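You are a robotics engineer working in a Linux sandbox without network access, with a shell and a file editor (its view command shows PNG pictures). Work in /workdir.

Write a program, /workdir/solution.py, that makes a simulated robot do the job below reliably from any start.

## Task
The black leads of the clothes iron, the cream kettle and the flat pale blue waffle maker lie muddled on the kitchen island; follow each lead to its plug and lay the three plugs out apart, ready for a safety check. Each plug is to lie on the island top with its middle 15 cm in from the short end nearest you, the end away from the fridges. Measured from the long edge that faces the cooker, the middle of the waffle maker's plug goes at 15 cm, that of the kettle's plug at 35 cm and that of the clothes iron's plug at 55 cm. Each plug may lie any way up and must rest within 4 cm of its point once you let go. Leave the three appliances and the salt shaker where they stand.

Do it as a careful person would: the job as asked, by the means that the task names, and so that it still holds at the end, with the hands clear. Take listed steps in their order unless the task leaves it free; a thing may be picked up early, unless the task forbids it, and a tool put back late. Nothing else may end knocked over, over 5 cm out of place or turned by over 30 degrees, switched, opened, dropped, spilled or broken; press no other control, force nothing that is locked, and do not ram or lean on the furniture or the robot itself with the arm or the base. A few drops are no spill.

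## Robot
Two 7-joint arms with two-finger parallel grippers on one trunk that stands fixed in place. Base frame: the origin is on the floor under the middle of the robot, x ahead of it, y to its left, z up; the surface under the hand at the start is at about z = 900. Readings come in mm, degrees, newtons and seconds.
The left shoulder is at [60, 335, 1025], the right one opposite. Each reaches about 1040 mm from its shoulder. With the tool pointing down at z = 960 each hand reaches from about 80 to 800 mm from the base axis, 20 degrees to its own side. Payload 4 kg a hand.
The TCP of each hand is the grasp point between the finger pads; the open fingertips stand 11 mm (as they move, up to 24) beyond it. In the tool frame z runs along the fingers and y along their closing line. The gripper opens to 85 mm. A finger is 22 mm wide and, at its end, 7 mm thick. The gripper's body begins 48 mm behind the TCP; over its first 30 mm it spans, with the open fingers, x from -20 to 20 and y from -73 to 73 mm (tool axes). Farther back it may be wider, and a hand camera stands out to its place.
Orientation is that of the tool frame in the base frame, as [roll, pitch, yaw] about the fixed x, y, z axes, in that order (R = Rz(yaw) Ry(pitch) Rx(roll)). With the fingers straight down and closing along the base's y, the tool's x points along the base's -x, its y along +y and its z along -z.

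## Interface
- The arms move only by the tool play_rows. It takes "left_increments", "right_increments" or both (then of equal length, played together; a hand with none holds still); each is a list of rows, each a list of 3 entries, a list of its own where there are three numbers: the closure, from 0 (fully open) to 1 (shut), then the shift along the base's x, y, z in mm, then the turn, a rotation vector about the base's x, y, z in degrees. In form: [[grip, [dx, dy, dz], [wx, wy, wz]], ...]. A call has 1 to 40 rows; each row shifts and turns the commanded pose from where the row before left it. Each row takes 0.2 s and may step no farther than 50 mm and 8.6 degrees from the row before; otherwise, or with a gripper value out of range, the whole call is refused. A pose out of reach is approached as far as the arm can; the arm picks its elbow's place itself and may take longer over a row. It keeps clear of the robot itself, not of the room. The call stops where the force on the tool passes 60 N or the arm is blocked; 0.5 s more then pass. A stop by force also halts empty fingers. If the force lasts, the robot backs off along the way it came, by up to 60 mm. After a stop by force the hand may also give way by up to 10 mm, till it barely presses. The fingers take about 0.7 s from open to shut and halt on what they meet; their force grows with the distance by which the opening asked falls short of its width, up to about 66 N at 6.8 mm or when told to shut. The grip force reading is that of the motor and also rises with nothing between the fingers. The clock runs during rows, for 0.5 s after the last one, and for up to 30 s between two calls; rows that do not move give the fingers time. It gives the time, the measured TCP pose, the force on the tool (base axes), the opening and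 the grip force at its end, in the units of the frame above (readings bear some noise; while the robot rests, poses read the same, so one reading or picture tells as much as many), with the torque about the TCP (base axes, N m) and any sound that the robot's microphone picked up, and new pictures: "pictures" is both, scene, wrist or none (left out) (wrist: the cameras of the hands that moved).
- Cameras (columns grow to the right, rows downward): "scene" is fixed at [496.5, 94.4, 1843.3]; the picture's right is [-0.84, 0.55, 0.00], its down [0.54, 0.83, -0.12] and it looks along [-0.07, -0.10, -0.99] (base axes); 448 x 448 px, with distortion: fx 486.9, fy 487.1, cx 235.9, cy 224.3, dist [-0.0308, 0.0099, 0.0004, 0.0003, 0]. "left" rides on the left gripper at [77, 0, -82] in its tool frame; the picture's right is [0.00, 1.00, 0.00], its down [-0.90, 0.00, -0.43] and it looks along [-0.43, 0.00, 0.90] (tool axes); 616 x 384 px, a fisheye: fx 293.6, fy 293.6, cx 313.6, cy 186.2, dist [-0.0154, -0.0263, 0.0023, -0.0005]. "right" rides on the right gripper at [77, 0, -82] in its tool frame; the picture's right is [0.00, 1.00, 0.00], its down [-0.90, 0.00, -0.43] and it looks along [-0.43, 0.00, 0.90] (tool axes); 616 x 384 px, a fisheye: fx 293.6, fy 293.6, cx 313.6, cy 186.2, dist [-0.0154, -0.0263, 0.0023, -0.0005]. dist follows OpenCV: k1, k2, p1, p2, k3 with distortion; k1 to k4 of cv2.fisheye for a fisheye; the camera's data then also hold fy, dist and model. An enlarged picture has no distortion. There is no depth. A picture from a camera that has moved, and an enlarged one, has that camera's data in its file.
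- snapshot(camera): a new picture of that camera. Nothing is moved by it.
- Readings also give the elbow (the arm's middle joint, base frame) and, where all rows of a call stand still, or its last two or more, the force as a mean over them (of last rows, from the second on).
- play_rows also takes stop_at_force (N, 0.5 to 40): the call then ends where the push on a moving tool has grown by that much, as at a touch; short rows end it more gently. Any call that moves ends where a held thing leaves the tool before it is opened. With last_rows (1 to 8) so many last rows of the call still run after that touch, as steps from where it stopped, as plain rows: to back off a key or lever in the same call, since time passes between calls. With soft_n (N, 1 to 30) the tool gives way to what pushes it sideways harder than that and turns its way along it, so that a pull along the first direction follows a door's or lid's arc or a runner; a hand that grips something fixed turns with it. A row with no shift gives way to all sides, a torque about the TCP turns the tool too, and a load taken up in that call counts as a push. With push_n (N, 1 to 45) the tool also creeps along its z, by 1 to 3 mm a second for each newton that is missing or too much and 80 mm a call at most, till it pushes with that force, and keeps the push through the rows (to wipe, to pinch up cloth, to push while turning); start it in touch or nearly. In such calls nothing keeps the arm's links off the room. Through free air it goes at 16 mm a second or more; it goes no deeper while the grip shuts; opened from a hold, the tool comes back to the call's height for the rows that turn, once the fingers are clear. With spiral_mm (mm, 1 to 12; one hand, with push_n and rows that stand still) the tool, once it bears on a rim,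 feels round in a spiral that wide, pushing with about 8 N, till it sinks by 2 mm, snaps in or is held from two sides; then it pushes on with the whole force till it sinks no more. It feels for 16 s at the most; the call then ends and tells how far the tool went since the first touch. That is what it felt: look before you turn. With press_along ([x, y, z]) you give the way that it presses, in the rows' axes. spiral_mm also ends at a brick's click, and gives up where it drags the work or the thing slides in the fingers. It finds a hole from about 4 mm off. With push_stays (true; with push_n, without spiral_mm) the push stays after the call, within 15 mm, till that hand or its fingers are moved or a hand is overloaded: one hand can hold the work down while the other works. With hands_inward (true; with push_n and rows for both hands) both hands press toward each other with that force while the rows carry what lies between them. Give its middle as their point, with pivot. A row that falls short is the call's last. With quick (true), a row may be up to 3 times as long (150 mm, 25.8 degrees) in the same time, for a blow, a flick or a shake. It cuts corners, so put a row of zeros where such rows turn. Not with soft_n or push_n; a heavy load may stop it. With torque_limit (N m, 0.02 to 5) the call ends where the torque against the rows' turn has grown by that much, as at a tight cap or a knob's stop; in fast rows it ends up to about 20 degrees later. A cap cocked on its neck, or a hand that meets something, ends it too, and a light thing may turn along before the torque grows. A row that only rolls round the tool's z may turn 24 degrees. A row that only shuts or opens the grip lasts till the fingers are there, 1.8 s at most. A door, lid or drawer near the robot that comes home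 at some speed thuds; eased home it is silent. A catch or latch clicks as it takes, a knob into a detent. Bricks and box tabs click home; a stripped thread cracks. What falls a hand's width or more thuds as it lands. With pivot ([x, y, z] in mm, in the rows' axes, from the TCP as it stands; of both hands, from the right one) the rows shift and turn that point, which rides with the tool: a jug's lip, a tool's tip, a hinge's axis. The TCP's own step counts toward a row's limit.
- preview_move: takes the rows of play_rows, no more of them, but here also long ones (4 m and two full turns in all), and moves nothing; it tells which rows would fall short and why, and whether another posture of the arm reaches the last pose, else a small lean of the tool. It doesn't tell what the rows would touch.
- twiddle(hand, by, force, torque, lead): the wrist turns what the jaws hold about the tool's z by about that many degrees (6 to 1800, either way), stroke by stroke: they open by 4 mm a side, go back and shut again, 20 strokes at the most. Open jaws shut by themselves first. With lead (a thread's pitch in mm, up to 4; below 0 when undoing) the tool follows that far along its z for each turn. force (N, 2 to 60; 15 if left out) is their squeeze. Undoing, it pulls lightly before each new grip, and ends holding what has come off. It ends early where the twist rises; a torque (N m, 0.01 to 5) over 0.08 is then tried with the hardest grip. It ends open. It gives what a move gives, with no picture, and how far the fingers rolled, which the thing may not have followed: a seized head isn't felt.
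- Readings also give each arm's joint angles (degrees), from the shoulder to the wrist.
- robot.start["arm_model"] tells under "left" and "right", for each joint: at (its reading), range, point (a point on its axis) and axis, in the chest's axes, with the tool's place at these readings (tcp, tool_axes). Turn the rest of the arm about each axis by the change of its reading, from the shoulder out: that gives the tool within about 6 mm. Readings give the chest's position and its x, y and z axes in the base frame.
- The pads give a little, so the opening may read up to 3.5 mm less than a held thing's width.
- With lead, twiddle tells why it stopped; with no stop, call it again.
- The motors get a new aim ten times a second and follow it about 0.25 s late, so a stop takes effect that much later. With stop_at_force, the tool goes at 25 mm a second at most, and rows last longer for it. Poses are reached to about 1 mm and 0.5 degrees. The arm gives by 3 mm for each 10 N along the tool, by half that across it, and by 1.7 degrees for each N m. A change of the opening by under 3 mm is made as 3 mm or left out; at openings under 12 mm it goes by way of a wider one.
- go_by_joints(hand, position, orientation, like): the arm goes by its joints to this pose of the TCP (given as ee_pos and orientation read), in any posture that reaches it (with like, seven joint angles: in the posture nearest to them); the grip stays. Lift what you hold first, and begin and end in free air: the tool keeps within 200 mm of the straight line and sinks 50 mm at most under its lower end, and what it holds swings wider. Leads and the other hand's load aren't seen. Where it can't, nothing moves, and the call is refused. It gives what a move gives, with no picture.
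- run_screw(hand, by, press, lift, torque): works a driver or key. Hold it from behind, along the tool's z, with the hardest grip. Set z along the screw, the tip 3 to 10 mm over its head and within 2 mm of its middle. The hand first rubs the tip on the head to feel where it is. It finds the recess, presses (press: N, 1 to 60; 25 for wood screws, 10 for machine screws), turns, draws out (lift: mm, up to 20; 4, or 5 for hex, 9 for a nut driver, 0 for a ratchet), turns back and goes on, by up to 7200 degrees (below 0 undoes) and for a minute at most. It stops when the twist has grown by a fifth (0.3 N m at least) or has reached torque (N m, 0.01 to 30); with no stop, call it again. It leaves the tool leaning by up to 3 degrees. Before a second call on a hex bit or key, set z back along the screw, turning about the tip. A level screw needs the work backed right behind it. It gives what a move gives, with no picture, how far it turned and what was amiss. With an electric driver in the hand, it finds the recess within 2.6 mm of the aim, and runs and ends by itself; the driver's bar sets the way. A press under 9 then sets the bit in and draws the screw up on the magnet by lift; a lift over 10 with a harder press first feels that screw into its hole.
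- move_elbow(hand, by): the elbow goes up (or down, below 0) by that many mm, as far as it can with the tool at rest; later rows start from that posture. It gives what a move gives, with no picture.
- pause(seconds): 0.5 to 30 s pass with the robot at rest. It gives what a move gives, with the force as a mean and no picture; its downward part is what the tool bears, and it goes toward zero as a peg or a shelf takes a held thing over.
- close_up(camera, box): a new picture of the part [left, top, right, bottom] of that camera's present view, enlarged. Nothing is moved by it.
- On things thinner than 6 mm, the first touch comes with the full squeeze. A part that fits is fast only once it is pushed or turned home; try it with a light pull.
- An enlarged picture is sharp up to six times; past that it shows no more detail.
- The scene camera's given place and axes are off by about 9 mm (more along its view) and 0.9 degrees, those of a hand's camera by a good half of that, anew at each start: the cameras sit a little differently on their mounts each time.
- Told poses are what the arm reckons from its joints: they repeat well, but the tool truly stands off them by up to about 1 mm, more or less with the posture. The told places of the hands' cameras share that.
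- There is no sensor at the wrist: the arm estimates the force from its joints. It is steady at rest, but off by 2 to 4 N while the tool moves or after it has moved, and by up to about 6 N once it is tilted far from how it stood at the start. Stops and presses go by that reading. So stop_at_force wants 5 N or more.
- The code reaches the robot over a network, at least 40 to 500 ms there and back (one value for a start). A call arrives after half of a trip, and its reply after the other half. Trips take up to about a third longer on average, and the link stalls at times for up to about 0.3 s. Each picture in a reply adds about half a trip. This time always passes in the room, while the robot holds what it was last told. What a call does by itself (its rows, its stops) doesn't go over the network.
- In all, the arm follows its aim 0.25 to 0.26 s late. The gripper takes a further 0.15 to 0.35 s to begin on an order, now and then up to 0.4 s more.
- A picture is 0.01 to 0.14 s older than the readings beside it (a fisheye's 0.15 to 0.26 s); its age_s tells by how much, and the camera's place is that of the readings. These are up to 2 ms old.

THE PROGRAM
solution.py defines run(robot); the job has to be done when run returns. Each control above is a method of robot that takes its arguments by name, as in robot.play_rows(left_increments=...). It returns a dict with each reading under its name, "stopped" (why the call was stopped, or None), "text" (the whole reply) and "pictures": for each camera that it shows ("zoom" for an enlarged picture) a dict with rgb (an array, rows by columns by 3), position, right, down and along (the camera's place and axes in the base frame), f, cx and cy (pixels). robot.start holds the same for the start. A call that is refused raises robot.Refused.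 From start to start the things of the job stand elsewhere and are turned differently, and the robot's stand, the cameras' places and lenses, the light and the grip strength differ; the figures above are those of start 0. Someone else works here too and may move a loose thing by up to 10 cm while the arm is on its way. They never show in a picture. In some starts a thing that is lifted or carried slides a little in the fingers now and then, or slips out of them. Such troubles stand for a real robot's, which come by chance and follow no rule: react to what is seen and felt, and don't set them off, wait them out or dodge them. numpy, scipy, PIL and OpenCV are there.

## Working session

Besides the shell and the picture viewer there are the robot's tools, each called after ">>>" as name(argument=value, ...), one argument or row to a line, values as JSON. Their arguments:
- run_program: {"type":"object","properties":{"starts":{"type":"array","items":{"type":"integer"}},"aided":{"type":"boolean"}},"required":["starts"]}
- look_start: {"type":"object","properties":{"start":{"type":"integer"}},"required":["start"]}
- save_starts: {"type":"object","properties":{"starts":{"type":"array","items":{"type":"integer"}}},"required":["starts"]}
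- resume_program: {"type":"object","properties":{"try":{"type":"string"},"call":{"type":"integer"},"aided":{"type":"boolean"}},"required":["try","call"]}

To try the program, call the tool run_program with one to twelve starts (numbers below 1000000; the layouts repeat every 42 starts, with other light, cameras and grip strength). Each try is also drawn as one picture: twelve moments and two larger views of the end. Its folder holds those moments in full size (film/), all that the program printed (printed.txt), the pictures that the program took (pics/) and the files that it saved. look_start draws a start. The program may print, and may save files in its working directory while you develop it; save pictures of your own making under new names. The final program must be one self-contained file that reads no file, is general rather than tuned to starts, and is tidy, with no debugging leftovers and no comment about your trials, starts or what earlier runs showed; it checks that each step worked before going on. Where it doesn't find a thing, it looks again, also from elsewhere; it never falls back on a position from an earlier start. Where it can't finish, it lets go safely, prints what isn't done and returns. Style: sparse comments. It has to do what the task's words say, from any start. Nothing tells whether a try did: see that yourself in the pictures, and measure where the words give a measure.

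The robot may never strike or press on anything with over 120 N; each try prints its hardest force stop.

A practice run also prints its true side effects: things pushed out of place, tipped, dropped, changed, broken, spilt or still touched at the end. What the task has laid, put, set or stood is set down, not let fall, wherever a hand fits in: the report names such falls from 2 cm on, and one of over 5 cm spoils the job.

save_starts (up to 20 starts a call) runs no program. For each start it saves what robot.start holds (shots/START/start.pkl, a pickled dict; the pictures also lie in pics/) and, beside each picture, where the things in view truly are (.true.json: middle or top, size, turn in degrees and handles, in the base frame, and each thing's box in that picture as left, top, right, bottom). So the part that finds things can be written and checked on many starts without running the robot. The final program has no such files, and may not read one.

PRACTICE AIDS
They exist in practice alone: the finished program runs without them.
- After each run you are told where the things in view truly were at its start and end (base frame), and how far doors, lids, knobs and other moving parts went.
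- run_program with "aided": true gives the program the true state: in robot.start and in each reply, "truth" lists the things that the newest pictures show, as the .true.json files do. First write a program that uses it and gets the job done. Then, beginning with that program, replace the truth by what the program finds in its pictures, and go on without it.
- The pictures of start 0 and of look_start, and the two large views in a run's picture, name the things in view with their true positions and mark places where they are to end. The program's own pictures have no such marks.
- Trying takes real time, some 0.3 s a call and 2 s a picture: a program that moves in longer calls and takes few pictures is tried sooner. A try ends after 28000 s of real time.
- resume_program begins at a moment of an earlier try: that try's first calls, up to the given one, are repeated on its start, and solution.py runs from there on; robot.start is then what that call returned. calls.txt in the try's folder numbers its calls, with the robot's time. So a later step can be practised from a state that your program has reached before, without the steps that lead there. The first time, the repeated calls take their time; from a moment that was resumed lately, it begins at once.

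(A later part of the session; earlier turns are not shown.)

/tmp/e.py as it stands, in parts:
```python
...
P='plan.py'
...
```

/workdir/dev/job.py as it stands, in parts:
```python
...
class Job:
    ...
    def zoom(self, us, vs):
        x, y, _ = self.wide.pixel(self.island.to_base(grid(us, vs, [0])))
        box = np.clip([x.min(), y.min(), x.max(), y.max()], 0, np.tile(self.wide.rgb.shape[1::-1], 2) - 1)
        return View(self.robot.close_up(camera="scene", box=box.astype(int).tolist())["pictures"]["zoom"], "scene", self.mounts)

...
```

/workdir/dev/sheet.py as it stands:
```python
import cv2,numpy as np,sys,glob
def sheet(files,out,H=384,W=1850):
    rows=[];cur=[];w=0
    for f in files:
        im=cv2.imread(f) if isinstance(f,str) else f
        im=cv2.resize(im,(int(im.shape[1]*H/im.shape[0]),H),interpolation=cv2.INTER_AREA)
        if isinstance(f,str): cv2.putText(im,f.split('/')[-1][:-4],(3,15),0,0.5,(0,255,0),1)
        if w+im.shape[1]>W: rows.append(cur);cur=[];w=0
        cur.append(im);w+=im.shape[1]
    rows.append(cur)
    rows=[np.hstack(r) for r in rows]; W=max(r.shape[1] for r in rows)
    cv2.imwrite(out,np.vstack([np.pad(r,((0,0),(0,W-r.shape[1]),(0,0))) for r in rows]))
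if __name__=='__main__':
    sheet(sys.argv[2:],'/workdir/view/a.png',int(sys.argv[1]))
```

>>> run_program(
  starts=[96,97,98,99,100,101,102,103],
)

```text
start 96: the program ran to its end; ended at 386 s after 136 calls; force stops 0; side effects: none; picture: runs/029_start96/film.png
truly, at the start (base frame, mm): waffle iron plug middle [542.0, -196.0, 921.0], turned 120.0 degrees; island top top [887.0, -329.0, 900.0], turned -45.0 degrees; kettle base plug middle [521.0, -122.0, 921.0], turned -19.0 degrees; iron plug middle [648.0, -2.0, 921.0], turned -175.0 degrees; kettle base cord middle [568.0, -124.0, 923.0]; kettle lid middle [730.0, -188.0, 1115.0], turned to -0.0 degrees (shut 0.0, open 82.0); waffle iron lid middle [628.0, -402.0, 955.0], turned to -0.0 degrees (shut 0.0, open 100.0); waffle iron cord middle [634.0, -139.0, 922.0]; waffle iron middle [635.0, -408.0, 931.0], turned 45.0 degrees; kettle middle [751.0, -169.0, 1014.0], turned 45.0 degrees; kettle base middle [728.0, -191.0, 911.0], turned 45.0 degrees
truly, at the end (base frame, mm): waffle iron plug middle [399.0, -131.0, 920.0], turned 43.0 degrees; island top top [887.0, -329.0, 900.0], turned -45.0 degrees; kettle base plug middle [541.0, 2.0, 919.0], turned -55.0 degrees; iron plug middle [690.0, 152.0, 921.0], turned -171.0 degrees; waffle iron lid middle [628.0, -402.0, 955.0], turned to -0.0 degrees (shut 0.0, open 100.0); waffle iron middle [635.0, -408.0, 931.0], turned 45.0 degrees; waffle iron dial middle [758.0, -461.0, 931.0], turned to 0.0 degrees (shut 0.0, open 200.0)
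truly, parts that move: kettle lid turns from 0 (shut) to 82 (open) degrees: -0 at the start, -0 to -0 on the way, -0 at the end; waffle iron lid turns from 0 (shut) to 100 (open) degrees: -0 at the start, -0 to -0 on the way, -0 at the end; waffle iron dial turns from 0 (shut) to 200 (open) degrees: 0 at the start, 0 to 0 on the way, 0 at the end; kettle switch turns from 0 (shut) to 14 (open) degrees: 0 at the start, 0 to 0 on the way, 0 at the end; right stool seat slides from 0 (shut) to 140 (open) mm: 135 at the start, 135 to 135 on the way, 135 at the end; iron heat dial turns from 0 (shut) to 270 (open) degrees: 0 at the start, 0 to 0 on the way, 0 at the end
The three plugs lie at their points.

start 97: the program ran to its end; ended at 420 s after 127 calls; force stops 0; side effects: none; picture: runs/029_start97/film.png
truly, at the start (base frame, mm): waffle iron plug middle [504.0, -66.0, 921.0], turned 110.0 degrees; island top top [923.0, -293.0, 900.0], turned -45.0 degrees; kettle base plug middle [587.0, -6.0, 921.0], turned -10.0 degrees; iron plug middle [694.0, 52.0, 921.0], turned -178.0 degrees; kettle base cord middle [618.0, -115.0, 919.0]; waffle iron cord middle [642.0, -73.0, 921.0]; kettle lid middle [766.0, -153.0, 1115.0], turned to -0.0 degrees (shut 0.0, open 82.0)
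truly, at the end (base frame, mm): waffle iron plug middle [439.0, -92.0, 921.0], turned 120.0 degrees; island top top [923.0, -293.0, 900.0], turned -45.0 degrees; kettle base plug middle [590.0, 46.0, 921.0], turned 0.0 degrees; iron plug middle [732.0, 191.0, 921.0], turned -172.0 degrees; waffle iron lid middle [664.0, -367.0, 955.0], turned to -0.0 degrees (shut 0.0, open 100.0); waffle iron middle [670.0, -373.0, 931.0], turned 45.0 degrees; waffle iron dial middle [793.0, -425.0, 931.0], turned to 0.0 degrees (shut 0.0, open 200.0)
truly, parts that move: kettle lid turns from 0 (shut) to 82 (open) degrees: -0 at the start, -0 to -0 on the way, -0 at the end; waffle iron lid turns from 0 (shut) to 100 (open) degrees: -0 at the start, -0 to -0 on the way, -0 at the end; waffle iron dial turns from 0 (shut) to 200 (open) degrees: 0 at the start, 0 to 0 on the way, 0 at the end; kettle switch turns from 0 (shut) to 14 (open) degrees: 0 at the start, 0 to 0 on the way, 0 at the end; iron heat dial turns from 0 (shut) to 270 (open) degrees: 0 at the start, 0 to 0 on the way, 0 at the end; right stool seat slides from 0 (shut) to 140 (open) mm: 135 at the start, 135 to 135 on the way, 135 at the end
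The three plugs lie at their points.

start 98: the program ran to its end; ended at 505 s after 179 calls; force stops 0; side effects: none; picture: runs/029_start98/film.png
truly, at the start (base frame, mm): waffle iron plug middle [649.0, -59.0, 921.0], turned 164.0 degrees; kettle base plug middle [736.0, 28.0, 921.0], turned -28.0 degrees; iron plug middle [733.0, 127.0, 921.0], turned 171.0 degrees; kettle base cord middle [667.0, -52.0, 916.0]
truly, at the end (base frame, mm): waffle iron plug middle [472.0, -57.0, 920.0], turned 166.0 degrees; kettle base plug middle [605.0, 85.0, 921.0], turned 50.0 degrees; iron plug middle [770.0, 229.0, 921.0], turned -177.0 degrees; waffle iron lid middle [699.0, -331.0, 955.0], turned to -0.0 degrees (shut 0.0, open 100.0); waffle iron middle [705.0, -338.0, 931.0], turned 45.0 degrees
truly, parts that move: waffle iron lid turns from 0 (shut) to 100 (open) degrees: -0 at the start, -0 to -0 on the way, -0 at the end; kettle lid turns from 0 (shut) to 82 (open) degrees: -0 at the start, -0 to -0 on the way, -0 at the end; waffle iron dial turns from 0 (shut) to 200 (open) degrees: 0 at the start, 0 to 0 on the way, 0 at the end; kettle switch turns from 0 (shut) to 14 (open) degrees: 0 at the start, 0 to 0 on the way, 0 at the end; right stool seat slides from 0 (shut) to 140 (open) mm: 135 at the start, 135 to 135 on the way, 135 at the end; iron heat dial turns from 0 (shut) to 270 (open) degrees: 0 at the start, 0 to 0 on the way, 0 at the end
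The three plugs lie at their points.

start 99: the program ran to its end; ended at 382 s after 127 calls; force stops 0; side effects: none; picture: runs/029_start99/film.png
truly, at the start (base frame, mm): waffle iron plug middle [642.0, -144.0, 921.0], turned 14.0 degrees; kettle base plug middle [755.0, 31.0, 921.0], turned -49.0 degrees; iron plug middle [798.0, 95.0, 921.0], turned -143.0 degrees
truly, at the end (base frame, mm): waffle iron plug middle [536.0, -101.0, 921.0], turned 66.0 degrees; kettle base plug middle [649.0, 49.0, 921.0], turned 17.0 degrees; iron plug middle [790.0, 185.0, 921.0], turned -143.0 degrees; waffle iron lid middle [734.0, -367.0, 955.0], turned to -0.0 degrees (shut 0.0, open 100.0); waffle iron middle [741.0, -373.0, 931.0], turned 45.0 degrees
truly, parts that move: waffle iron lid turns from 0 (shut) to 100 (open) degrees: -0 at the start, -0 to -0 on the way, -0 at the end; kettle lid turns from 0 (shut) to 82 (open) degrees: -0 at the start, -0 to -0 on the way, -0 at the end; waffle iron dial turns from 0 (shut) to 200 (open) degrees: 0 at the start, 0 to 0 on the way, 0 at the end; kettle switch turns from 0 (shut) to 14 (open) degrees: 0 at the start, 0 to 0 on the way, 0 at the end; right stool seat slides from 0 (shut) to 140 (open) mm: 135 at the start, 135 to 135 on the way, 135 at the end; iron heat dial turns from 0 (shut) to 270 (open) degrees: 0 at the start, 0 to 0 on the way, 0 at the end
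The three plugs lie at their points.

start 100: the program ran to its end; ended at 382 s after 138 calls; force stops 0; side effects: none; picture: runs/029_start100/film.png
truly, at the start (base frame, mm): waffle iron plug middle [532.0, -32.0, 921.0], turned -94.0 degrees; kettle base plug middle [677.0, -60.0, 921.0], turned -139.0 degrees; iron plug middle [730.0, 117.0, 921.0], turned -60.0 degrees; waffle iron cord middle [507.0, -142.0, 912.0]; kettle base cord middle [620.0, -32.0, 918.0]; waffle iron lid middle [664.0, -367.0, 955.0], turned to -0.0 degrees (shut 0.0, open 100.0); kettle lid middle [766.0, -153.0, 1115.0], turned to -0.0 degrees (shut 0.0, open 82.0); waffle iron middle [670.0, -373.0, 931.0], turned 45.0 degrees; kettle middle [786.0, -133.0, 1014.0], turned 45.0 degrees; kettle base middle [764.0, -156.0, 911.0], turned 45.0 degrees
truly, at the end (base frame, mm): waffle iron plug middle [438.0, -92.0, 921.0], turned -56.0 degrees; island top top [923.0, -293.0, 900.0], turned -45.0 degrees; kettle base plug middle [581.0, 44.0, 919.0], turned 14.0 degrees; iron plug middle [723.0, 188.0, 921.0], turned -58.0 degrees; waffle iron lid middle [664.0, -367.0, 955.0], turned to -0.0 degrees (shut 0.0, open 100.0); waffle iron middle [670.0, -373.0, 931.0], turned 45.0 degrees; waffle iron cord middle [485.0, -207.0, 912.0]; waffle iron dial middle [793.0, -425.0, 931.0], turned to 0.0 degrees (shut 0.0, open 200.0)
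truly, parts that move: waffle iron lid turns from 0 (shut) to 100 (open) degrees: -0 at the start, -0 to -0 on the way, -0 at the end; kettle lid turns from 0 (shut) to 82 (open) degrees: -0 at the start, -0 to -0 on the way, -0 at the end; waffle iron dial turns from 0 (shut) to 200 (open) degrees: 0 at the start, 0 to 0 on the way, 0 at the end; kettle switch turns from 0 (shut) to 14 (open) degrees: 0 at the start, 0 to 0 on the way, 0 at the end; iron heat dial turns from 0 (shut) to 270 (open) degrees: 0 at the start, 0 to 0 on the way, 0 at the end; right stool seat slides from 0 (shut) to 140 (open) mm: 135 at the start, 135 to 135 on the way, 135 at the end
The three plugs lie at their points.

start 101: the program ran to its end; ended at 571 s after 202 calls; force stops 0; side effects: none; picture: runs/029_start101/film.png
truly, at the start (base frame, mm): waffle iron plug middle [476.0, -60.0, 921.0], turned -23.0 degrees; island top top [887.0, -329.0, 900.0], turned -45.0 degrees; kettle base plug middle [658.0, -77.0, 921.0], turned 173.0 degrees; iron plug middle [706.0, 96.0, 921.0], turned -105.0 degrees; waffle iron cord middle [479.0, -223.0, 912.0]; kettle base cord middle [639.0, -62.0, 951.0]; kettle lid middle [730.0, -188.0, 1115.0], turned to -0.0 degrees (shut 0.0, open 82.0); waffle iron lid middle [628.0, -402.0, 955.0], turned to -0.0 degrees (shut 0.0, open 100.0); kettle middle [751.0, -169.0, 1014.0], turned 45.0 degrees
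truly, at the end (base frame, mm): waffle iron plug middle [406.0, -128.0, 921.0], turned -24.0 degrees; island top top [887.0, -329.0, 900.0], turned -45.0 degrees; kettle base plug middle [544.0, 17.0, 918.0], turned 57.0 degrees; iron plug middle [686.0, 153.0, 921.0], turned -106.0 degrees; waffle iron lid middle [628.0, -402.0, 955.0], turned to -0.0 degrees (shut 0.0, open 100.0); waffle iron middle [635.0, -408.0, 931.0], turned 45.0 degrees; waffle iron cord middle [466.0, -263.0, 914.0]; waffle iron dial middle [758.0, -461.0, 931.0], turned to 0.0 degrees (shut 0.0, open 200.0)
truly, parts that move: kettle lid turns from 0 (shut) to 82 (open) degrees: -0 at the start, -0 to -0 on the way, -0 at the end; waffle iron lid turns from 0 (shut) to 100 (open) degrees: -0 at the start, -0 to -0 on the way, -0 at the end; waffle iron dial turns from 0 (shut) to 200 (open) degrees: 0 at the start, 0 to 0 on the way, 0 at the end; kettle switch turns from 0 (shut) to 14 (open) degrees: 0 at the start, 0 to 0 on the way, 0 at the end; iron heat dial turns from 0 (shut) to 270 (open) degrees: 0 at the start, 0 to 0 on the way, 0 at the end; right stool seat slides from 0 (shut) to 140 (open) mm: 135 at the start, 135 to 135 on the way, 135 at the end
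The three plugs lie at their points.

start 102: the program ran to its end; ended at 374 s after 128 calls; force stops 0; side effects: none; picture: runs/029_start102/film.png
truly, at the start (base frame, mm): waffle iron plug middle [563.0, -21.0, 921.0], turned 31.0 degrees; kettle base plug middle [636.0, 79.0, 921.0], turned 35.0 degrees; iron plug middle [780.0, 93.0, 921.0], turned 21.0 degrees; waffle iron cord middle [669.0, -98.0, 951.0]; kettle base cord middle [635.0, -48.0, 913.0]; kettle lid middle [766.0, -153.0, 1115.0], turned to -0.0 degrees (shut 0.0, open 82.0); waffle iron lid middle [664.0, -367.0, 955.0], turned to -0.0 degrees (shut 0.0, open 100.0); kettle middle [786.0, -133.0, 1014.0], turned 45.0 degrees; waffle iron middle [670.0, -373.0, 931.0], turned 45.0 degrees; kettle base middle [764.0, -156.0, 911.0], turned 45.0 degrees; iron cord middle [798.0, -40.0, 937.0]
truly, at the end (base frame, mm): waffle iron plug middle [429.0, -94.0, 921.0], turned 26.0 degrees; kettle base plug middle [581.0, 58.0, 921.0], turned 60.0 degrees; iron plug middle [724.0, 186.0, 920.0], turned 25.0 degrees; waffle iron lid middle [664.0, -367.0, 955.0], turned to -0.0 degrees (shut 0.0, open 100.0); waffle iron middle [670.0, -373.0, 931.0], turned 45.0 degrees; waffle iron dial middle [793.0, -425.0, 931.0], turned to 0.0 degrees (shut 0.0, open 200.0)
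truly, parts that move: kettle lid turns from 0 (shut) to 82 (open) degrees: -0 at the start, -0 to -0 on the way, -0 at the end; waffle iron lid turns from 0 (shut) to 100 (open) degrees: -0 at the start, -0 to -0 on the way, -0 at the end; waffle iron dial turns from 0 (shut) to 200 (open) degrees: 0 at the start, 0 to 0 on the way, 0 at the end; kettle switch turns from 0 (shut) to 14 (open) degrees: 0 at the start, 0 to 0 on the way, 0 at the end; iron heat dial turns from 0 (shut) to 270 (open) degrees: 0 at the start, 0 to 0 on the way, 0 at the end; right stool seat slides from 0 (shut) to 140 (open) mm: 135 at the start, 135 to 135 on the way, 135 at the end
The three plugs lie at their points.

start 103: the program ran to its end; ended at 360 s after 124 calls; force stops 0; side effects: none; picture: runs/029_start103/film.png
truly, at the start (base frame, mm): waffle iron plug middle [541.0, -100.0, 920.0], turned 43.0 degrees; island top top [923.0, -293.0, 900.0], turned -45.0 degrees; kettle base plug middle [610.0, 76.0, 921.0], turned -90.0 degrees; iron plug middle [713.0, 118.0, 921.0], turned -96.0 degrees; kettle base cord middle [588.0, -17.0, 912.0]; waffle iron cord middle [648.0, -110.0, 919.0]; kettle lid middle [766.0, -153.0, 1115.0], turned to -0.0 degrees (shut 0.0, open 82.0); waffle iron lid middle [664.0, -367.0, 955.0], turned to -0.0 degrees (shut 0.0, open 100.0)
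truly, at the end (base frame, mm): waffle iron plug middle [441.0, -97.0, 920.0], turned 12.0 degrees; island top top [923.0, -293.0, 900.0], turned -45.0 degrees; kettle base plug middle [582.0, 50.0, 921.0], turned -84.0 degrees; iron plug middle [719.0, 189.0, 921.0], turned -97.0 degrees; waffle iron lid middle [664.0, -367.0, 955.0], turned to -0.0 degrees (shut 0.0, open 100.0); waffle iron middle [670.0, -373.0, 931.0], turned 45.0 degrees; waffle iron dial middle [793.0, -425.0, 931.0], turned to 0.0 degrees (shut 0.0, open 200.0)
truly, parts that move: kettle lid turns from 0 (shut) to 82 (open) degrees: -0 at the start, -0 to -0 on the way, -0 at the end; waffle iron lid turns from 0 (shut) to 100 (open) degrees: -0 at the start, -0 to -0 on the way, -0 at the end; waffle iron dial turns from 0 (shut) to 200 (open) degrees: 0 at the start, 0 to 0 on the way, 0 at the end; kettle switch turns from 0 (shut) to 14 (open) degrees: 0 at the start, 0 to 0 on the way, 0 at the end; iron heat dial turns from 0 (shut) to 270 (open) degrees: 0 at the start, 0 to 0 on the way, 0 at the end; right stool seat slides from 0 (shut) to 140 (open) mm: 135 at the start, 135 to 135 on the way, 135 at the end
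The three plugs lie at their points.
```

```bash
cd /workdir/dev; ls ../runs/029_start96 ../runs/029_start96/film; cat > meas.py <<'E'
"""lines: start topx topy wx wy kx ky ix iy"""
import sys,numpy as np
U=np.array([1,-1])/2**.5; V=np.array([1,1])/2**.5
for l in sys.stdin:
    n=list(map(float,l.split()))
    if not n: continue
    O=np.array(n[1:3])-630*U-351*V; P=np.array(n[3:]).reshape(3,2)-O
    print(int(n[0]),'layout',int(n[0])%42,np.hypot(P@U-150,P@V-(150,350,550)).round())
E
python meas.py <<'E'
96 887 -329 399 -131 541 2 690 152
97 923 -293 439 -92 590 46 732 191
98 958 -258 472 -57 605 85 770 229
99 994 -293 536 -101 649 49 790 185
100 923 -293 438 -92 581 44 723 188
101 887 -329 406 -128 544 17 686 153
102 923 -293 429 -94 581 58 724 186
103 923 -293 441 -97 582 50 719 189
E
cat > endv.py <<'E'
"""first and last overview of runs, side by side"""
import sys,glob,cv2,numpy as np
from sheet import sheet
ims=[]
for r in sorted(glob.glob('/workdir/runs/%s_start*'%sys.argv[1]),key=lambda r:int(r.split('start')[1])):
    z=sorted(glob.glob(r+'/pics/*zoom.png'),key=lambda f:int(f.split('/')[-1].split('_')[0])); a,b=cv2.imread(z[0]),cv2.imread(z[-1])
    b=cv2.resize(b,a.shape[1::-1]); cv2.putText(a,r.split('start')[1],(5,30),0,1,(0,255,255),2); ims+=[a,b]
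sheet(ims,'/workdir/view/a.png',440,1800)
E
python endv.py 029
```

```text
../runs/029_start96:
calls.txt
film
film.png
pics
printed.txt
solution.py

../runs/029_start96/film:
00_0s.png
01_86s.png
02_103s.png
03_186s.png
04_206s.png
05_272s.png
06_294s.png
07_308s.png
08_322s.png
09_331s.png
10_333s.png
11_386s.png
96 layout 12 [ 6. 10.  2.]
97 layout 13 [4. 7. 9.]
98 layout 14 [ 6. 14. 13.]
99 layout 15 [24.  6.  6.]
100 layout 16 [5. 3. 2.]
101 layout 17 [4. 8. 3.]
102 layout 18 [13. 12.  1.]
103 layout 19 [1. 4. 6.]
```

View /workdir/view/a.png

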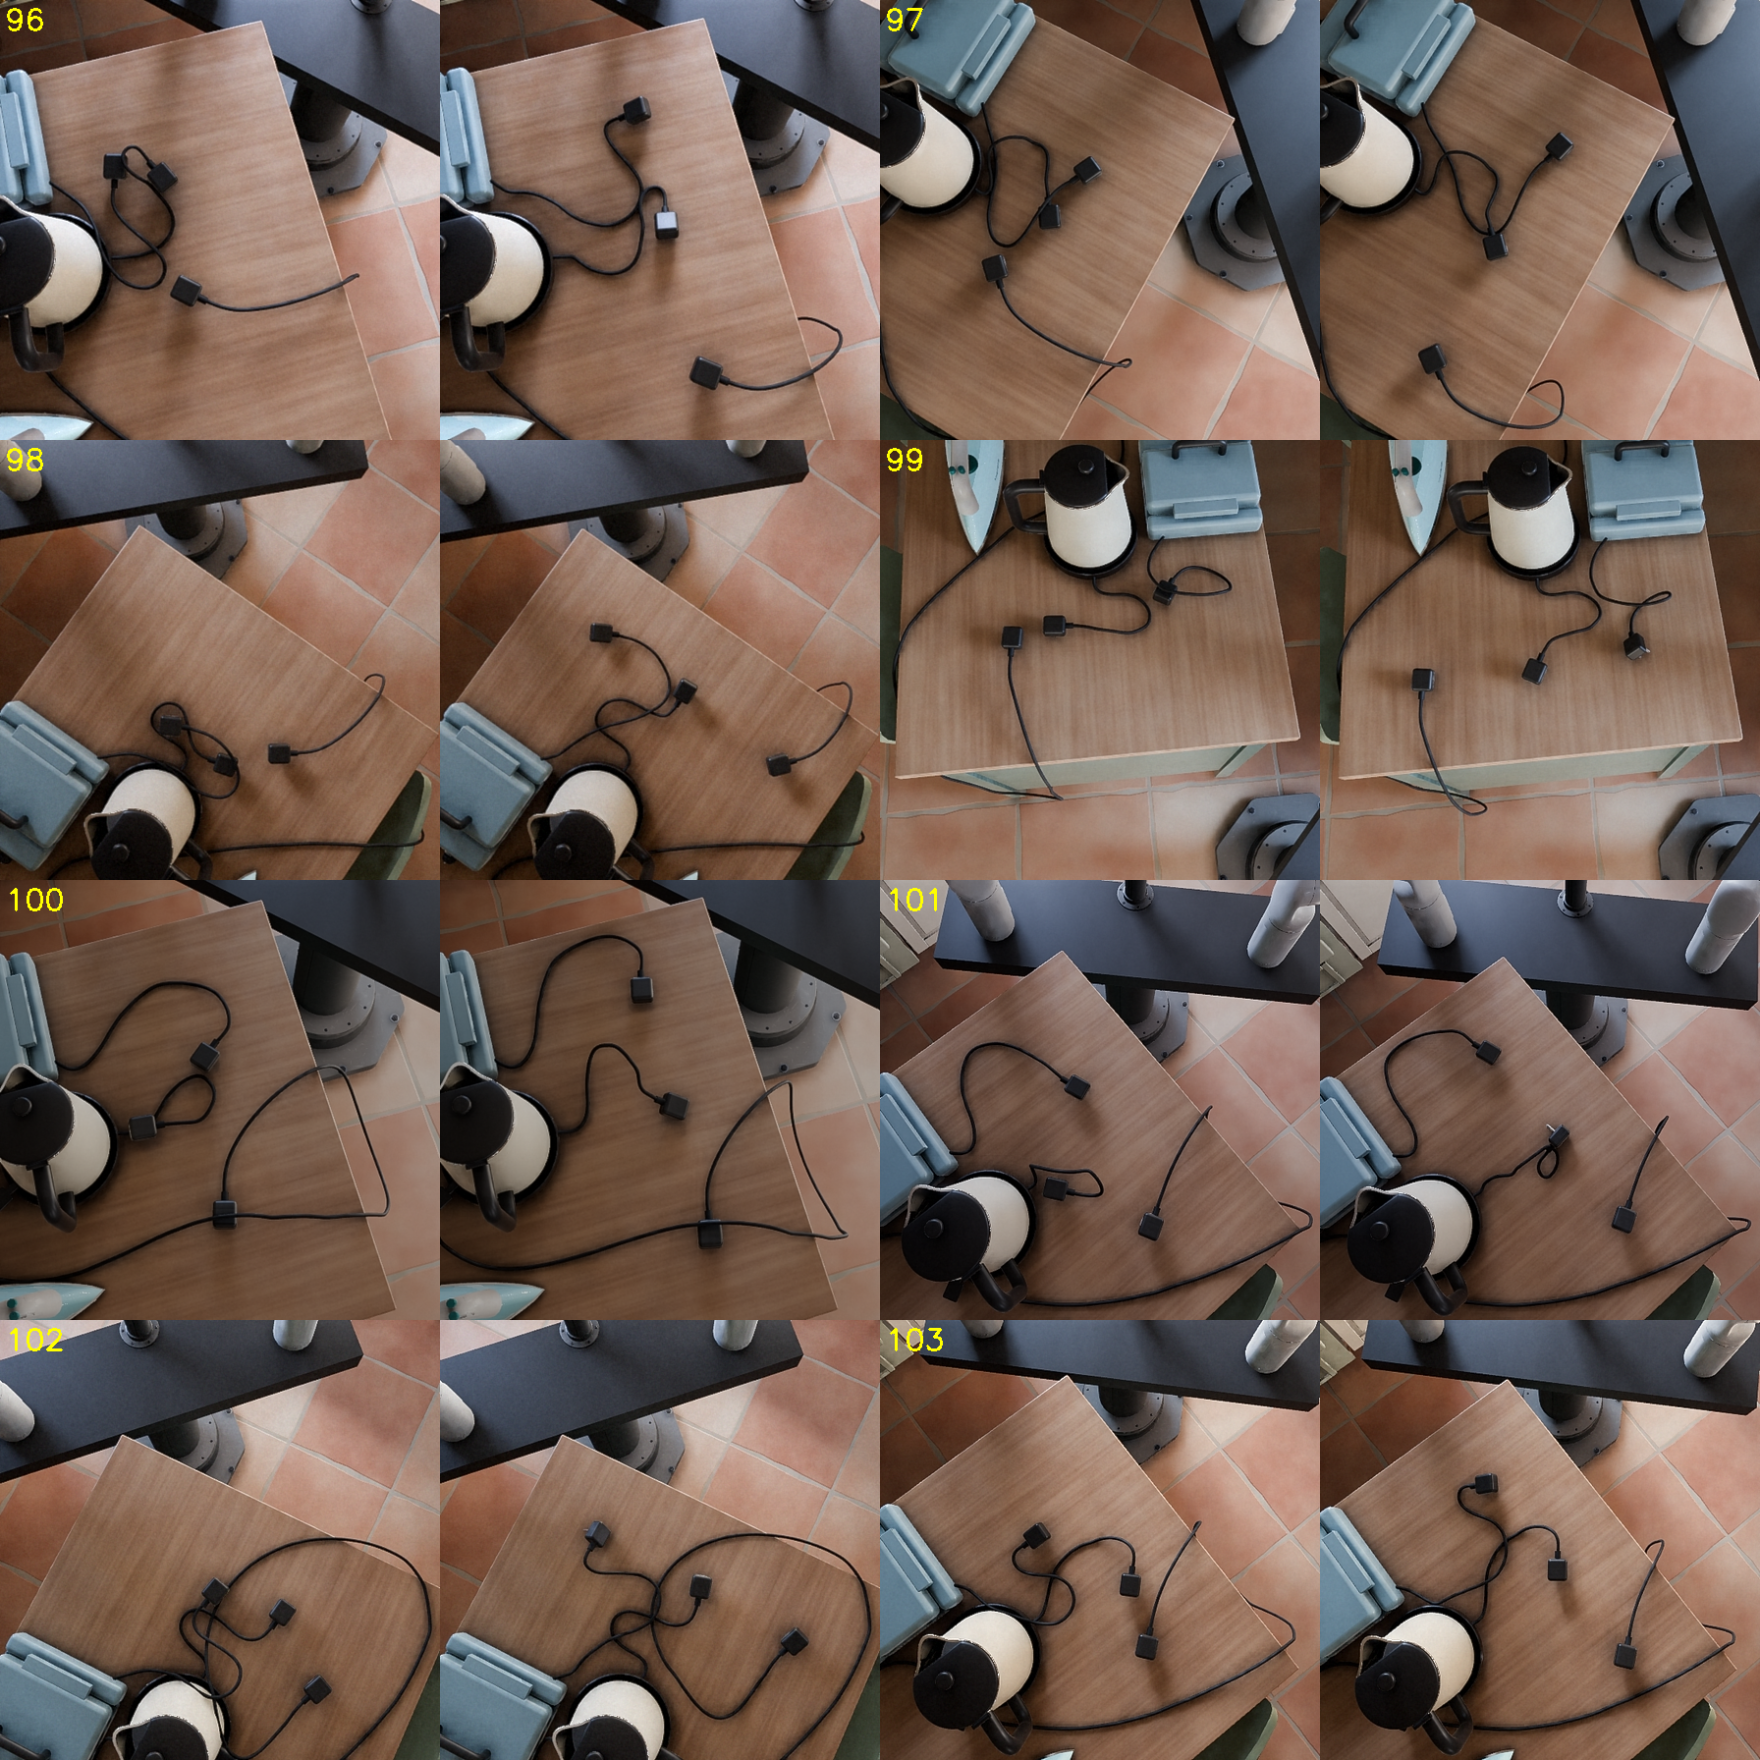

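View /workdir/runs/029_start101/film.png

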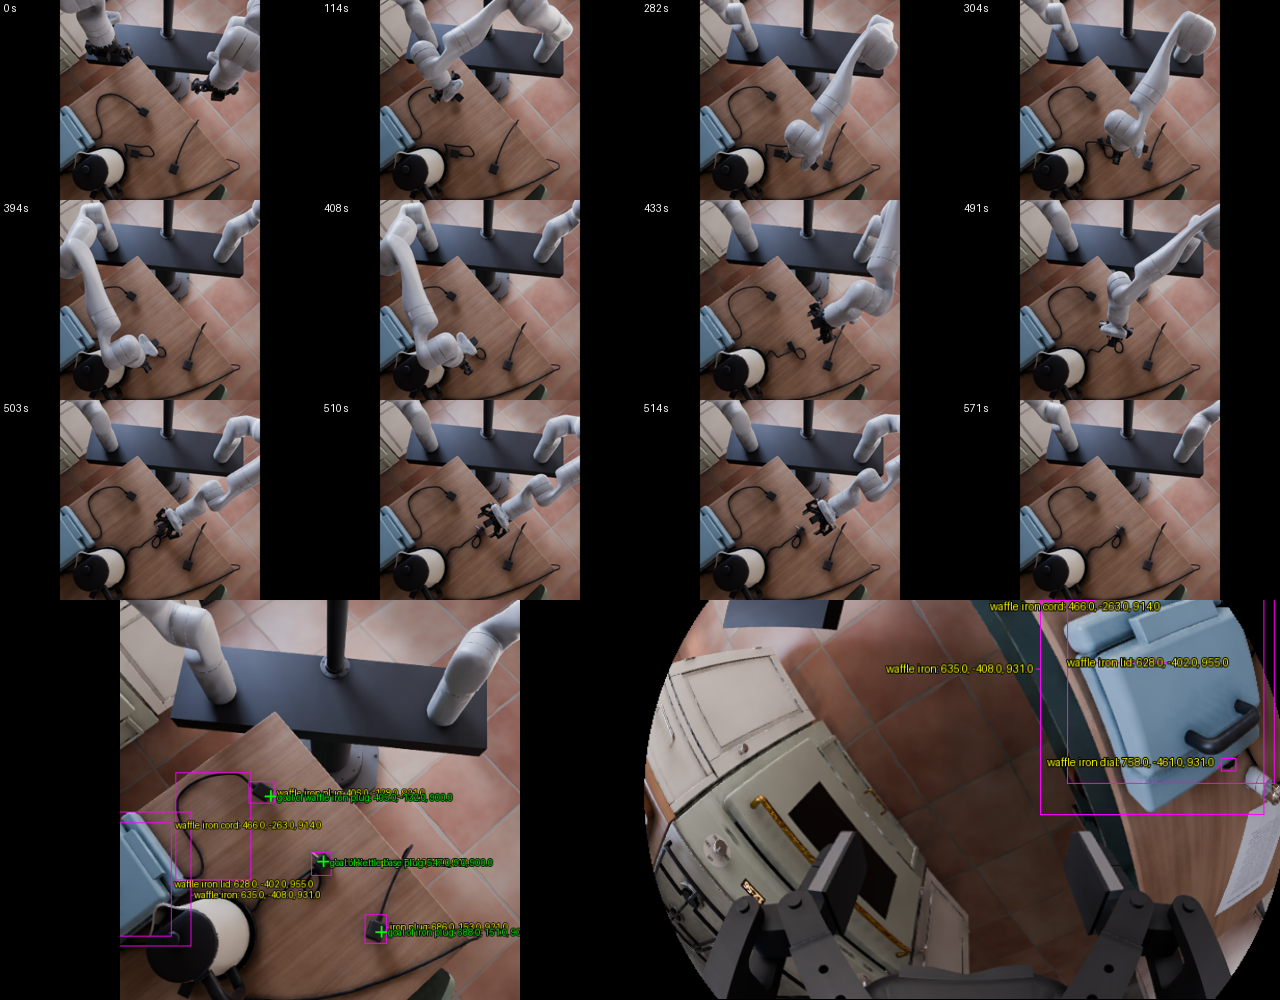

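>>> run_program(
  starts=[104,105,106,107,108,109,110,111],
)

```text
start 104: the program ran to its end; ended at 409 s after 140 calls; force stops 0; side effects: none; picture: runs/030_start104/film.png
truly, at the start (base frame, mm): waffle iron plug middle [580.0, -161.0, 921.0], turned -49.0 degrees; kettle base plug middle [575.0, 4.0, 921.0], turned -8.0 degrees; iron plug middle [733.0, 90.0, 921.0], turned -106.0 degrees; waffle iron cord middle [542.0, -162.0, 912.0]; kettle base cord middle [600.0, -103.0, 913.0]; waffle iron lid middle [664.0, -367.0, 955.0], turned to -0.0 degrees (shut 0.0, open 100.0); kettle lid middle [766.0, -153.0, 1115.0], turned to -0.0 degrees (shut 0.0, open 82.0); waffle iron middle [670.0, -373.0, 931.0], turned 45.0 degrees; kettle middle [786.0, -133.0, 1014.0], turned 45.0 degrees; kettle base middle [764.0, -156.0, 911.0], turned 45.0 degrees
truly, at the end (base frame, mm): waffle iron plug middle [445.0, -98.0, 921.0], turned 41.0 degrees; island top top [923.0, -293.0, 900.0], turned -45.0 degrees; kettle base plug middle [581.0, 48.0, 921.0], turned -16.0 degrees; iron plug middle [720.0, 188.0, 921.0], turned -107.0 degrees; waffle iron lid middle [664.0, -367.0, 955.0], turned to -0.0 degrees (shut 0.0, open 100.0); waffle iron middle [670.0, -373.0, 931.0], turned 45.0 degrees; waffle iron dial middle [793.0, -425.0, 931.0], turned to 0.0 degrees (shut 0.0, open 200.0); waffle iron cord middle [526.0, -172.0, 911.0]
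truly, parts that move: waffle iron lid turns from 0 (shut) to 100 (open) degrees: -0 at the start, -0 to -0 on the way, -0 at the end; kettle lid turns from 0 (shut) to 82 (open) degrees: -0 at the start, -0 to -0 on the way, -0 at the end; waffle iron dial turns from 0 (shut) to 200 (open) degrees: 0 at the start, 0 to 0 on the way, 0 at the end; kettle switch turns from 0 (shut) to 14 (open) degrees: 0 at the start, 0 to 0 on the way, 0 at the end; iron heat dial turns from 0 (shut) to 270 (open) degrees: 0 at the start, 0 to 0 on the way, 0 at the end; right stool seat slides from 0 (shut) to 140 (open) mm: 135 at the start, 135 to 135 on the way, 135 at the end
The three plugs lie at their points.

start 105: the program ran to its end; ended at 875 s after 336 calls; force stops 0; side effects: none; picture: runs/030_start105/film.png
truly, at the start (base frame, mm): waffle iron plug middle [676.0, -13.0, 921.0], turned 32.0 degrees; island top top [958.0, -258.0, 900.0], turned -45.0 degrees; kettle base plug middle [715.0, 39.0, 921.0], turned 44.0 degrees; iron plug middle [783.0, 130.0, 921.0], turned 170.0 degrees
truly, at the end (base frame, mm): waffle iron plug middle [462.0, -70.0, 921.0], turned 33.0 degrees; island top top [958.0, -258.0, 900.0], turned -45.0 degrees; kettle base plug middle [607.0, 78.0, 921.0], turned 30.0 degrees; iron plug middle [759.0, 222.0, 921.0], turned 174.0 degrees; waffle iron lid middle [699.0, -331.0, 955.0], turned to -0.0 degrees (shut 0.0, open 100.0); waffle iron middle [705.0, -338.0, 931.0], turned 45.0 degrees; waffle iron cord middle [544.0, -191.0, 922.0]
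truly, parts that move: waffle iron lid turns from 0 (shut) to 100 (open) degrees: -0 at the start, -0 to -0 on the way, -0 at the end; kettle lid turns from 0 (shut) to 82 (open) degrees: -0 at the start, -0 to -0 on the way, -0 at the end; waffle iron dial turns from 0 (shut) to 200 (open) degrees: 0 at the start, 0 to 0 on the way, 0 at the end; kettle switch turns from 0 (shut) to 14 (open) degrees: 0 at the start, 0 to 0 on the way, 0 at the end; iron heat dial turns from 0 (shut) to 270 (open) degrees: 0 at the start, 0 to 0 on the way, 0 at the end; right stool seat slides from 0 (shut) to 140 (open) mm: 135 at the start, 135 to 135 on the way, 135 at the end
The three plugs lie at their points.

start 106: the program ran to its end; ended at 651 s after 239 calls; force stops 0; side effects: none; picture: runs/030_start106/film.png
truly, at the start (base frame, mm): waffle iron plug middle [513.0, -257.0, 920.0], turned -35.0 degrees; island top top [887.0, -329.0, 900.0], turned -45.0 degrees; kettle base plug middle [598.0, -122.0, 921.0], turned 124.0 degrees; iron plug middle [611.0, -4.0, 920.0], turned -41.0 degrees; waffle iron cord middle [492.0, -239.0, 907.0]; kettle lid middle [730.0, -188.0, 1115.0], turned to -0.0 degrees (shut 0.0, open 82.0); kettle base cord middle [639.0, -97.0, 935.0]; waffle iron lid middle [628.0, -402.0, 955.0], turned to -0.0 degrees (shut 0.0, open 100.0); kettle middle [751.0, -169.0, 1014.0], turned 45.0 degrees; waffle iron middle [635.0, -408.0, 931.0], turned 45.0 degrees; kettle base middle [728.0, -191.0, 911.0], turned 45.0 degrees; iron cord middle [660.0, -56.0, 870.0]
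truly, at the end (base frame, mm): waffle iron plug middle [403.0, -121.0, 920.0], turned 52.0 degrees; island top top [887.0, -329.0, 900.0], turned -45.0 degrees; kettle base plug middle [546.0, -7.0, 920.0], turned 27.0 degrees; iron plug middle [680.0, 142.0, 920.0], turned -39.0 degrees; waffle iron lid middle [628.0, -402.0, 955.0], turned to -0.0 degrees (shut 0.0, open 100.0); waffle iron middle [635.0, -408.0, 931.0], turned 45.0 degrees; waffle iron dial middle [758.0, -461.0, 931.0], turned to 0.0 degrees (shut 0.0, open 200.0); waffle iron cord middle [493.0, -200.0, 906.0]
truly, parts that move: kettle lid turns from 0 (shut) to 82 (open) degrees: -0 at the start, -0 to -0 on the way, -0 at the end; waffle iron lid turns from 0 (shut) to 100 (open) degrees: -0 at the start, -0 to -0 on the way, -0 at the end; waffle iron dial turns from 0 (shut) to 200 (open) degrees: 0 at the start, 0 to 0 on the way, 0 at the end; kettle switch turns from 0 (shut) to 14 (open) degrees: 0 at the start, 0 to 0 on the way, 0 at the end; iron heat dial turns from 0 (shut) to 270 (open) degrees: 0 at the start, 0 to 0 on the way, 0 at the end; right stool seat slides from 0 (shut) to 140 (open) mm: 135 at the start, 135 to 135 on the way, 135 at the end
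The three plugs lie at their points.

start 107: the program ran to its end; ended at 578 s after 199 calls; force stops 0; side effects: none; picture: runs/030_start107/film.png
truly, at the start (base frame, mm): waffle iron plug middle [598.0, -121.0, 921.0], turned 74.0 degrees; island top top [958.0, -258.0, 900.0], turned -45.0 degrees; kettle base plug middle [693.0, 21.0, 921.0], turned 64.0 degrees; iron plug middle [717.0, 107.0, 921.0], turned 65.0 degrees; kettle base cord middle [729.0, 5.0, 941.0]; waffle iron cord middle [669.0, -132.0, 959.0]
truly, at the end (base frame, mm): waffle iron plug middle [488.0, -63.0, 920.0], turned 73.0 degrees; island top top [958.0, -258.0, 900.0], turned -45.0 degrees; kettle base plug middle [642.0, 79.0, 921.0], turned 50.0 degrees; iron plug middle [762.0, 220.0, 921.0], turned 40.0 degrees; waffle iron lid middle [699.0, -331.0, 955.0], turned to -0.0 degrees (shut 0.0, open 100.0); waffle iron middle [705.0, -338.0, 931.0], turned 45.0 degrees
truly, parts that move: waffle iron lid turns from 0 (shut) to 100 (open) degrees: -0 at the start, -0 to -0 on the way, -0 at the end; kettle lid turns from 0 (shut) to 82 (open) degrees: -0 at the start, -0 to -0 on the way, -0 at the end; waffle iron dial turns from 0 (shut) to 200 (open) degrees: 0 at the start, 0 to 0 on the way, 0 at the end; kettle switch turns from 0 (shut) to 14 (open) degrees: 0 at the start, 0 to 0 on the way, 0 at the end; right stool seat slides from 0 (shut) to 140 (open) mm: 135 at the start, 135 to 135 on the way, 135 at the end; iron heat dial turns from 0 (shut) to 270 (open) degrees: 0 at the start, 0 to 0 on the way, 0 at the end
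The three plugs lie at their points.

start 108: the program ran to its end; ended at 368 s after 132 calls; force stops 0; side effects: none; picture: runs/030_start108/film.png
truly, at the start (base frame, mm): waffle iron plug middle [533.0, -66.0, 921.0], turned 89.0 degrees; kettle base plug middle [614.0, 4.0, 921.0], turned 169.0 degrees; iron plug middle [758.0, 75.0, 921.0], turned -49.0 degrees; waffle iron cord middle [665.0, -92.0, 923.0]; kettle lid middle [766.0, -153.0, 1115.0], turned to -0.0 degrees (shut 0.0, open 82.0); waffle iron lid middle [664.0, -367.0, 955.0], turned to -0.0 degrees (shut 0.0, open 100.0); kettle base cord middle [673.0, 25.0, 918.0]; kettle middle [786.0, -133.0, 1014.0], turned 45.0 degrees; waffle iron middle [670.0, -373.0, 931.0], turned 45.0 degrees; kettle base middle [764.0, -156.0, 911.0], turned 45.0 degrees; iron cord middle [786.0, -142.0, 912.0]
truly, at the end (base frame, mm): waffle iron plug middle [440.0, -94.0, 921.0], turned 97.0 degrees; island top top [923.0, -293.0, 900.0], turned -45.0 degrees; kettle base plug middle [582.0, 45.0, 920.0], turned 127.0 degrees; iron plug middle [716.0, 205.0, 918.0], turned -74.0 degrees; waffle iron lid middle [664.0, -367.0, 955.0], turned to -0.0 degrees (shut 0.0, open 100.0); waffle iron middle [670.0, -373.0, 931.0], turned 45.0 degrees; waffle iron dial middle [793.0, -425.0, 931.0], turned to 0.0 degrees (shut 0.0, open 200.0)
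truly, parts that move: kettle lid turns from 0 (shut) to 82 (open) degrees: -0 at the start, -0 to -0 on the way, -0 at the end; waffle iron lid turns from 0 (shut) to 100 (open) degrees: -0 at the start, -0 to -0 on the way, -0 at the end; waffle iron dial turns from 0 (shut) to 200 (open) degrees: 0 at the start, 0 to 0 on the way, 0 at the end; kettle switch turns from 0 (shut) to 14 (open) degrees: 0 at the start, 0 to 0 on the way, 0 at the end; right stool seat slides from 0 (shut) to 140 (open) mm: 135 at the start, 135 to 135 on the way, 135 at the end; iron heat dial turns from 0 (shut) to 270 (open) degrees: 0 at the start, 0 to 0 on the way, 0 at the end
The three plugs lie at their points.

start 109: the program ran to its end; ended at 356 s after 122 calls; force stops 0; side effects: none; picture: runs/030_start109/film.png
truly, at the start (base frame, mm): waffle iron plug middle [539.0, -55.0, 921.0], turned 101.0 degrees; island top top [958.0, -329.0, 900.0], turned -45.0 degrees; kettle base plug middle [659.0, 42.0, 921.0], turned 15.0 degrees; iron plug middle [740.0, 19.0, 921.0], turned -28.0 degrees; kettle base cord middle [657.0, -95.0, 912.0]; waffle iron cord middle [683.0, -99.0, 920.0]; kettle lid middle [801.0, -188.0, 1115.0], turned to -0.0 degrees (shut 0.0, open 82.0); waffle iron lid middle [699.0, -402.0, 955.0], turned to -0.0 degrees (shut 0.0, open 100.0); kettle middle [821.0, -169.0, 1014.0], turned 45.0 degrees; waffle iron middle [705.0, -408.0, 931.0], turned 45.0 degrees; iron cord middle [716.0, 8.0, 882.0]; kettle base middle [799.0, -191.0, 911.0], turned 45.0 degrees
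truly, at the end (base frame, mm): waffle iron plug middle [472.0, -132.0, 921.0], turned 111.0 degrees; island top top [958.0, -329.0, 900.0], turned -45.0 degrees; kettle base plug middle [622.0, 27.0, 921.0], turned 28.0 degrees; iron plug middle [751.0, 154.0, 920.0], turned -70.0 degrees; waffle iron lid middle [699.0, -402.0, 955.0], turned to -0.0 degrees (shut 0.0, open 100.0); waffle iron middle [705.0, -408.0, 931.0], turned 45.0 degrees
truly, parts that move: kettle lid turns from 0 (shut) to 82 (open) degrees: -0 at the start, -0 to -0 on the way, -0 at the end; waffle iron lid turns from 0 (shut) to 100 (open) degrees: -0 at the start, -0 to -0 on the way, -0 at the end; kettle switch turns from 0 (shut) to 14 (open) degrees: 0 at the start, 0 to 0 on the way, 0 at the end; right stool seat slides from 0 (shut) to 140 (open) mm: 135 at the start, 135 to 135 on the way, 135 at the end; iron heat dial turns from 0 (shut) to 270 (open) degrees: 0 at the start, 0 to 0 on the way, 0 at the end
The three plugs lie at their points.

start 110: the program ran to its end; ended at 354 s after 124 calls; force stops 0; side effects: none; picture: runs/030_start110/film.png
truly, at the start (base frame, mm): waffle iron plug middle [525.0, -21.0, 921.0], turned 150.0 degrees; island top top [923.0, -293.0, 900.0], turned -45.0 degrees; kettle base plug middle [662.0, 45.0, 921.0], turned -129.0 degrees; iron plug middle [708.0, 96.0, 921.0], turned -31.0 degrees; waffle iron cord middle [648.0, -61.0, 921.0]; kettle lid middle [766.0, -153.0, 1115.0], turned to -0.0 degrees (shut 0.0, open 82.0); kettle base cord middle [612.0, -2.0, 911.0]; waffle iron lid middle [664.0, -367.0, 955.0], turned to -0.0 degrees (shut 0.0, open 100.0); waffle iron middle [670.0, -373.0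, 931.0], turned 45.0 degrees; kettle middle [786.0, -133.0, 1014.0], turned 45.0 degrees; kettle base middle [764.0, -156.0, 911.0], turned 45.0 degrees
truly, at the end (base frame, mm): waffle iron plug middle [444.0, -90.0, 921.0], turned 144.0 degrees; kettle base plug middle [576.0, 53.0, 921.0], turned -76.0 degrees; iron plug middle [717.0, 175.0, 918.0], turned -27.0 degrees; waffle iron lid middle [664.0, -367.0, 955.0], turned to -0.0 degrees (shut 0.0, open 100.0); waffle iron middle [670.0, -373.0, 931.0], turned 45.0 degrees; waffle iron dial middle [793.0, -425.0, 931.0], turned to 0.0 degrees (shut 0.0, open 200.0)
truly, parts that move: kettle lid turns from 0 (shut) to 82 (open) degrees: -0 at the start, -0 to -0 on the way, -0 at the end; waffle iron lid turns from 0 (shut) to 100 (open) degrees: -0 at the start, -0 to -0 on the way, -0 at the end; waffle iron dial turns from 0 (shut) to 200 (open) degrees: 0 at the start, 0 to 0 on the way, 0 at the end; kettle switch turns from 0 (shut) to 14 (open) degrees: 0 at the start, 0 to 0 on the way, 0 at the end; iron heat dial turns from 0 (shut) to 270 (open) degrees: 0 at the start, 0 to 0 on the way, 0 at the end; right stool seat slides from 0 (shut) to 140 (open) mm: 135 at the start, 135 to 135 on the way, 135 at the end
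The three plugs lie at their points.

start 111: the program ran to its end; ended at 512 s after 203 calls; force stops 0; side effects: none; picture: runs/030_start111/film.png
truly, at the start (base frame, mm): waffle iron plug middle [538.0, -194.0, 921.0], turned 42.0 degrees; island top top [887.0, -329.0, 900.0], turned -45.0 degrees; kettle base plug middle [661.0, -41.0, 921.0], turned 38.0 degrees; iron plug middle [636.0, 54.0, 921.0], turned -138.0 degrees; kettle base cord middle [673.0, -88.0, 950.0]; waffle iron cord middle [626.0, -209.0, 939.0]; kettle lid middle [730.0, -188.0, 1115.0], turned to -0.0 degrees (shut 0.0, open 82.0); iron cord middle [726.0, 11.0, 843.0]
truly, at the end (base frame, mm): waffle iron plug middle [410.0, -134.0, 921.0], turned 52.0 degrees; island top top [887.0, -329.0, 900.0], turned -45.0 degrees; kettle base plug middle [549.0, 6.0, 921.0], turned 37.0 degrees; iron plug middle [688.0, 154.0, 921.0], turned -136.0 degrees; waffle iron lid middle [628.0, -402.0, 955.0], turned to -0.0 degrees (shut 0.0, open 100.0); waffle iron middle [635.0, -408.0, 931.0], turned 45.0 degrees; waffle iron dial middle [758.0, -461.0, 931.0], turned to 0.0 degrees (shut 0.0, open 200.0); waffle iron cord middle [568.0, -177.0, 936.0]
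truly, parts that move: kettle lid turns from 0 (shut) to 82 (open) degrees: -0 at the start, -0 to -0 on the way, -0 at the end; waffle iron lid turns from 0 (shut) to 100 (open) degrees: -0 at the start, -0 to -0 on the way, -0 at the end; waffle iron dial turns from 0 (shut) to 200 (open) degrees: 0 at the start, 0 to 0 on the way, 0 at the end; right stool seat slides from 0 (shut) to 140 (open) mm: 135 at the start, 135 to 135 on the way, 135 at the end; kettle switch turns from 0 (shut) to 14 (open) degrees: 0 at the start, 0 to 0 on the way, 0 at the end; iron heat dial turns from 0 (shut) to 270 (open) degrees: 0 at the start, 0 to 0 on the way, 0 at the end
The three plugs lie at their points.
```

```bash
cd /workdir/dev; python meas.py <<'E'
104 923 -293 445 -98 581 48 720 188
105 958 -258 462 -70 607 78 759 222
106 887 -329 403 -121 546 -7 680 142
107 958 -258 488 -63 642 79 762 220
108 923 -293 440 -94 582 45 716 205
109 958 -329 472 -132 622 27 751 154
110 923 -293 444 -90 576 53 717 175
111 887 -329 410 -134 549 6 688 154
E
python endv.py 030; head -12 ../runs/030_start105/calls.txt | cut -c1-250; cat ../runs/0{29,30}_start*/calls.txt | grep -o "stopped.*" | sed 's/[0-9]\+/N/g' | cut -c1-110 | sort | uniq -c
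```

```text
104 layout 20 [4. 3. 4.]
105 layout 21 [17. 11.  0.]
106 layout 22 [11. 17. 12.]
107 layout 23 [12. 24.  3.]
108 layout 24 [ 2.  1. 20.]
109 layout 25 [ 4. 18.  9.]
110 layout 26 [ 6. 10. 14.]
111 layout 27 [5. 4. 3.]
1 8.8 s play_rows
2 13.5 s play_rows
3 16.1 s play_rows
4 19.4 s play_rows
5 22.1 s play_rows
6 25.4 s play_rows
7 28.3 s play_rows
8 32.3 s play_rows
9 34.8 s play_rows
10 38.4 s play_rows
11 41.8 s go_by_joints
12 41.9 s close_up
```

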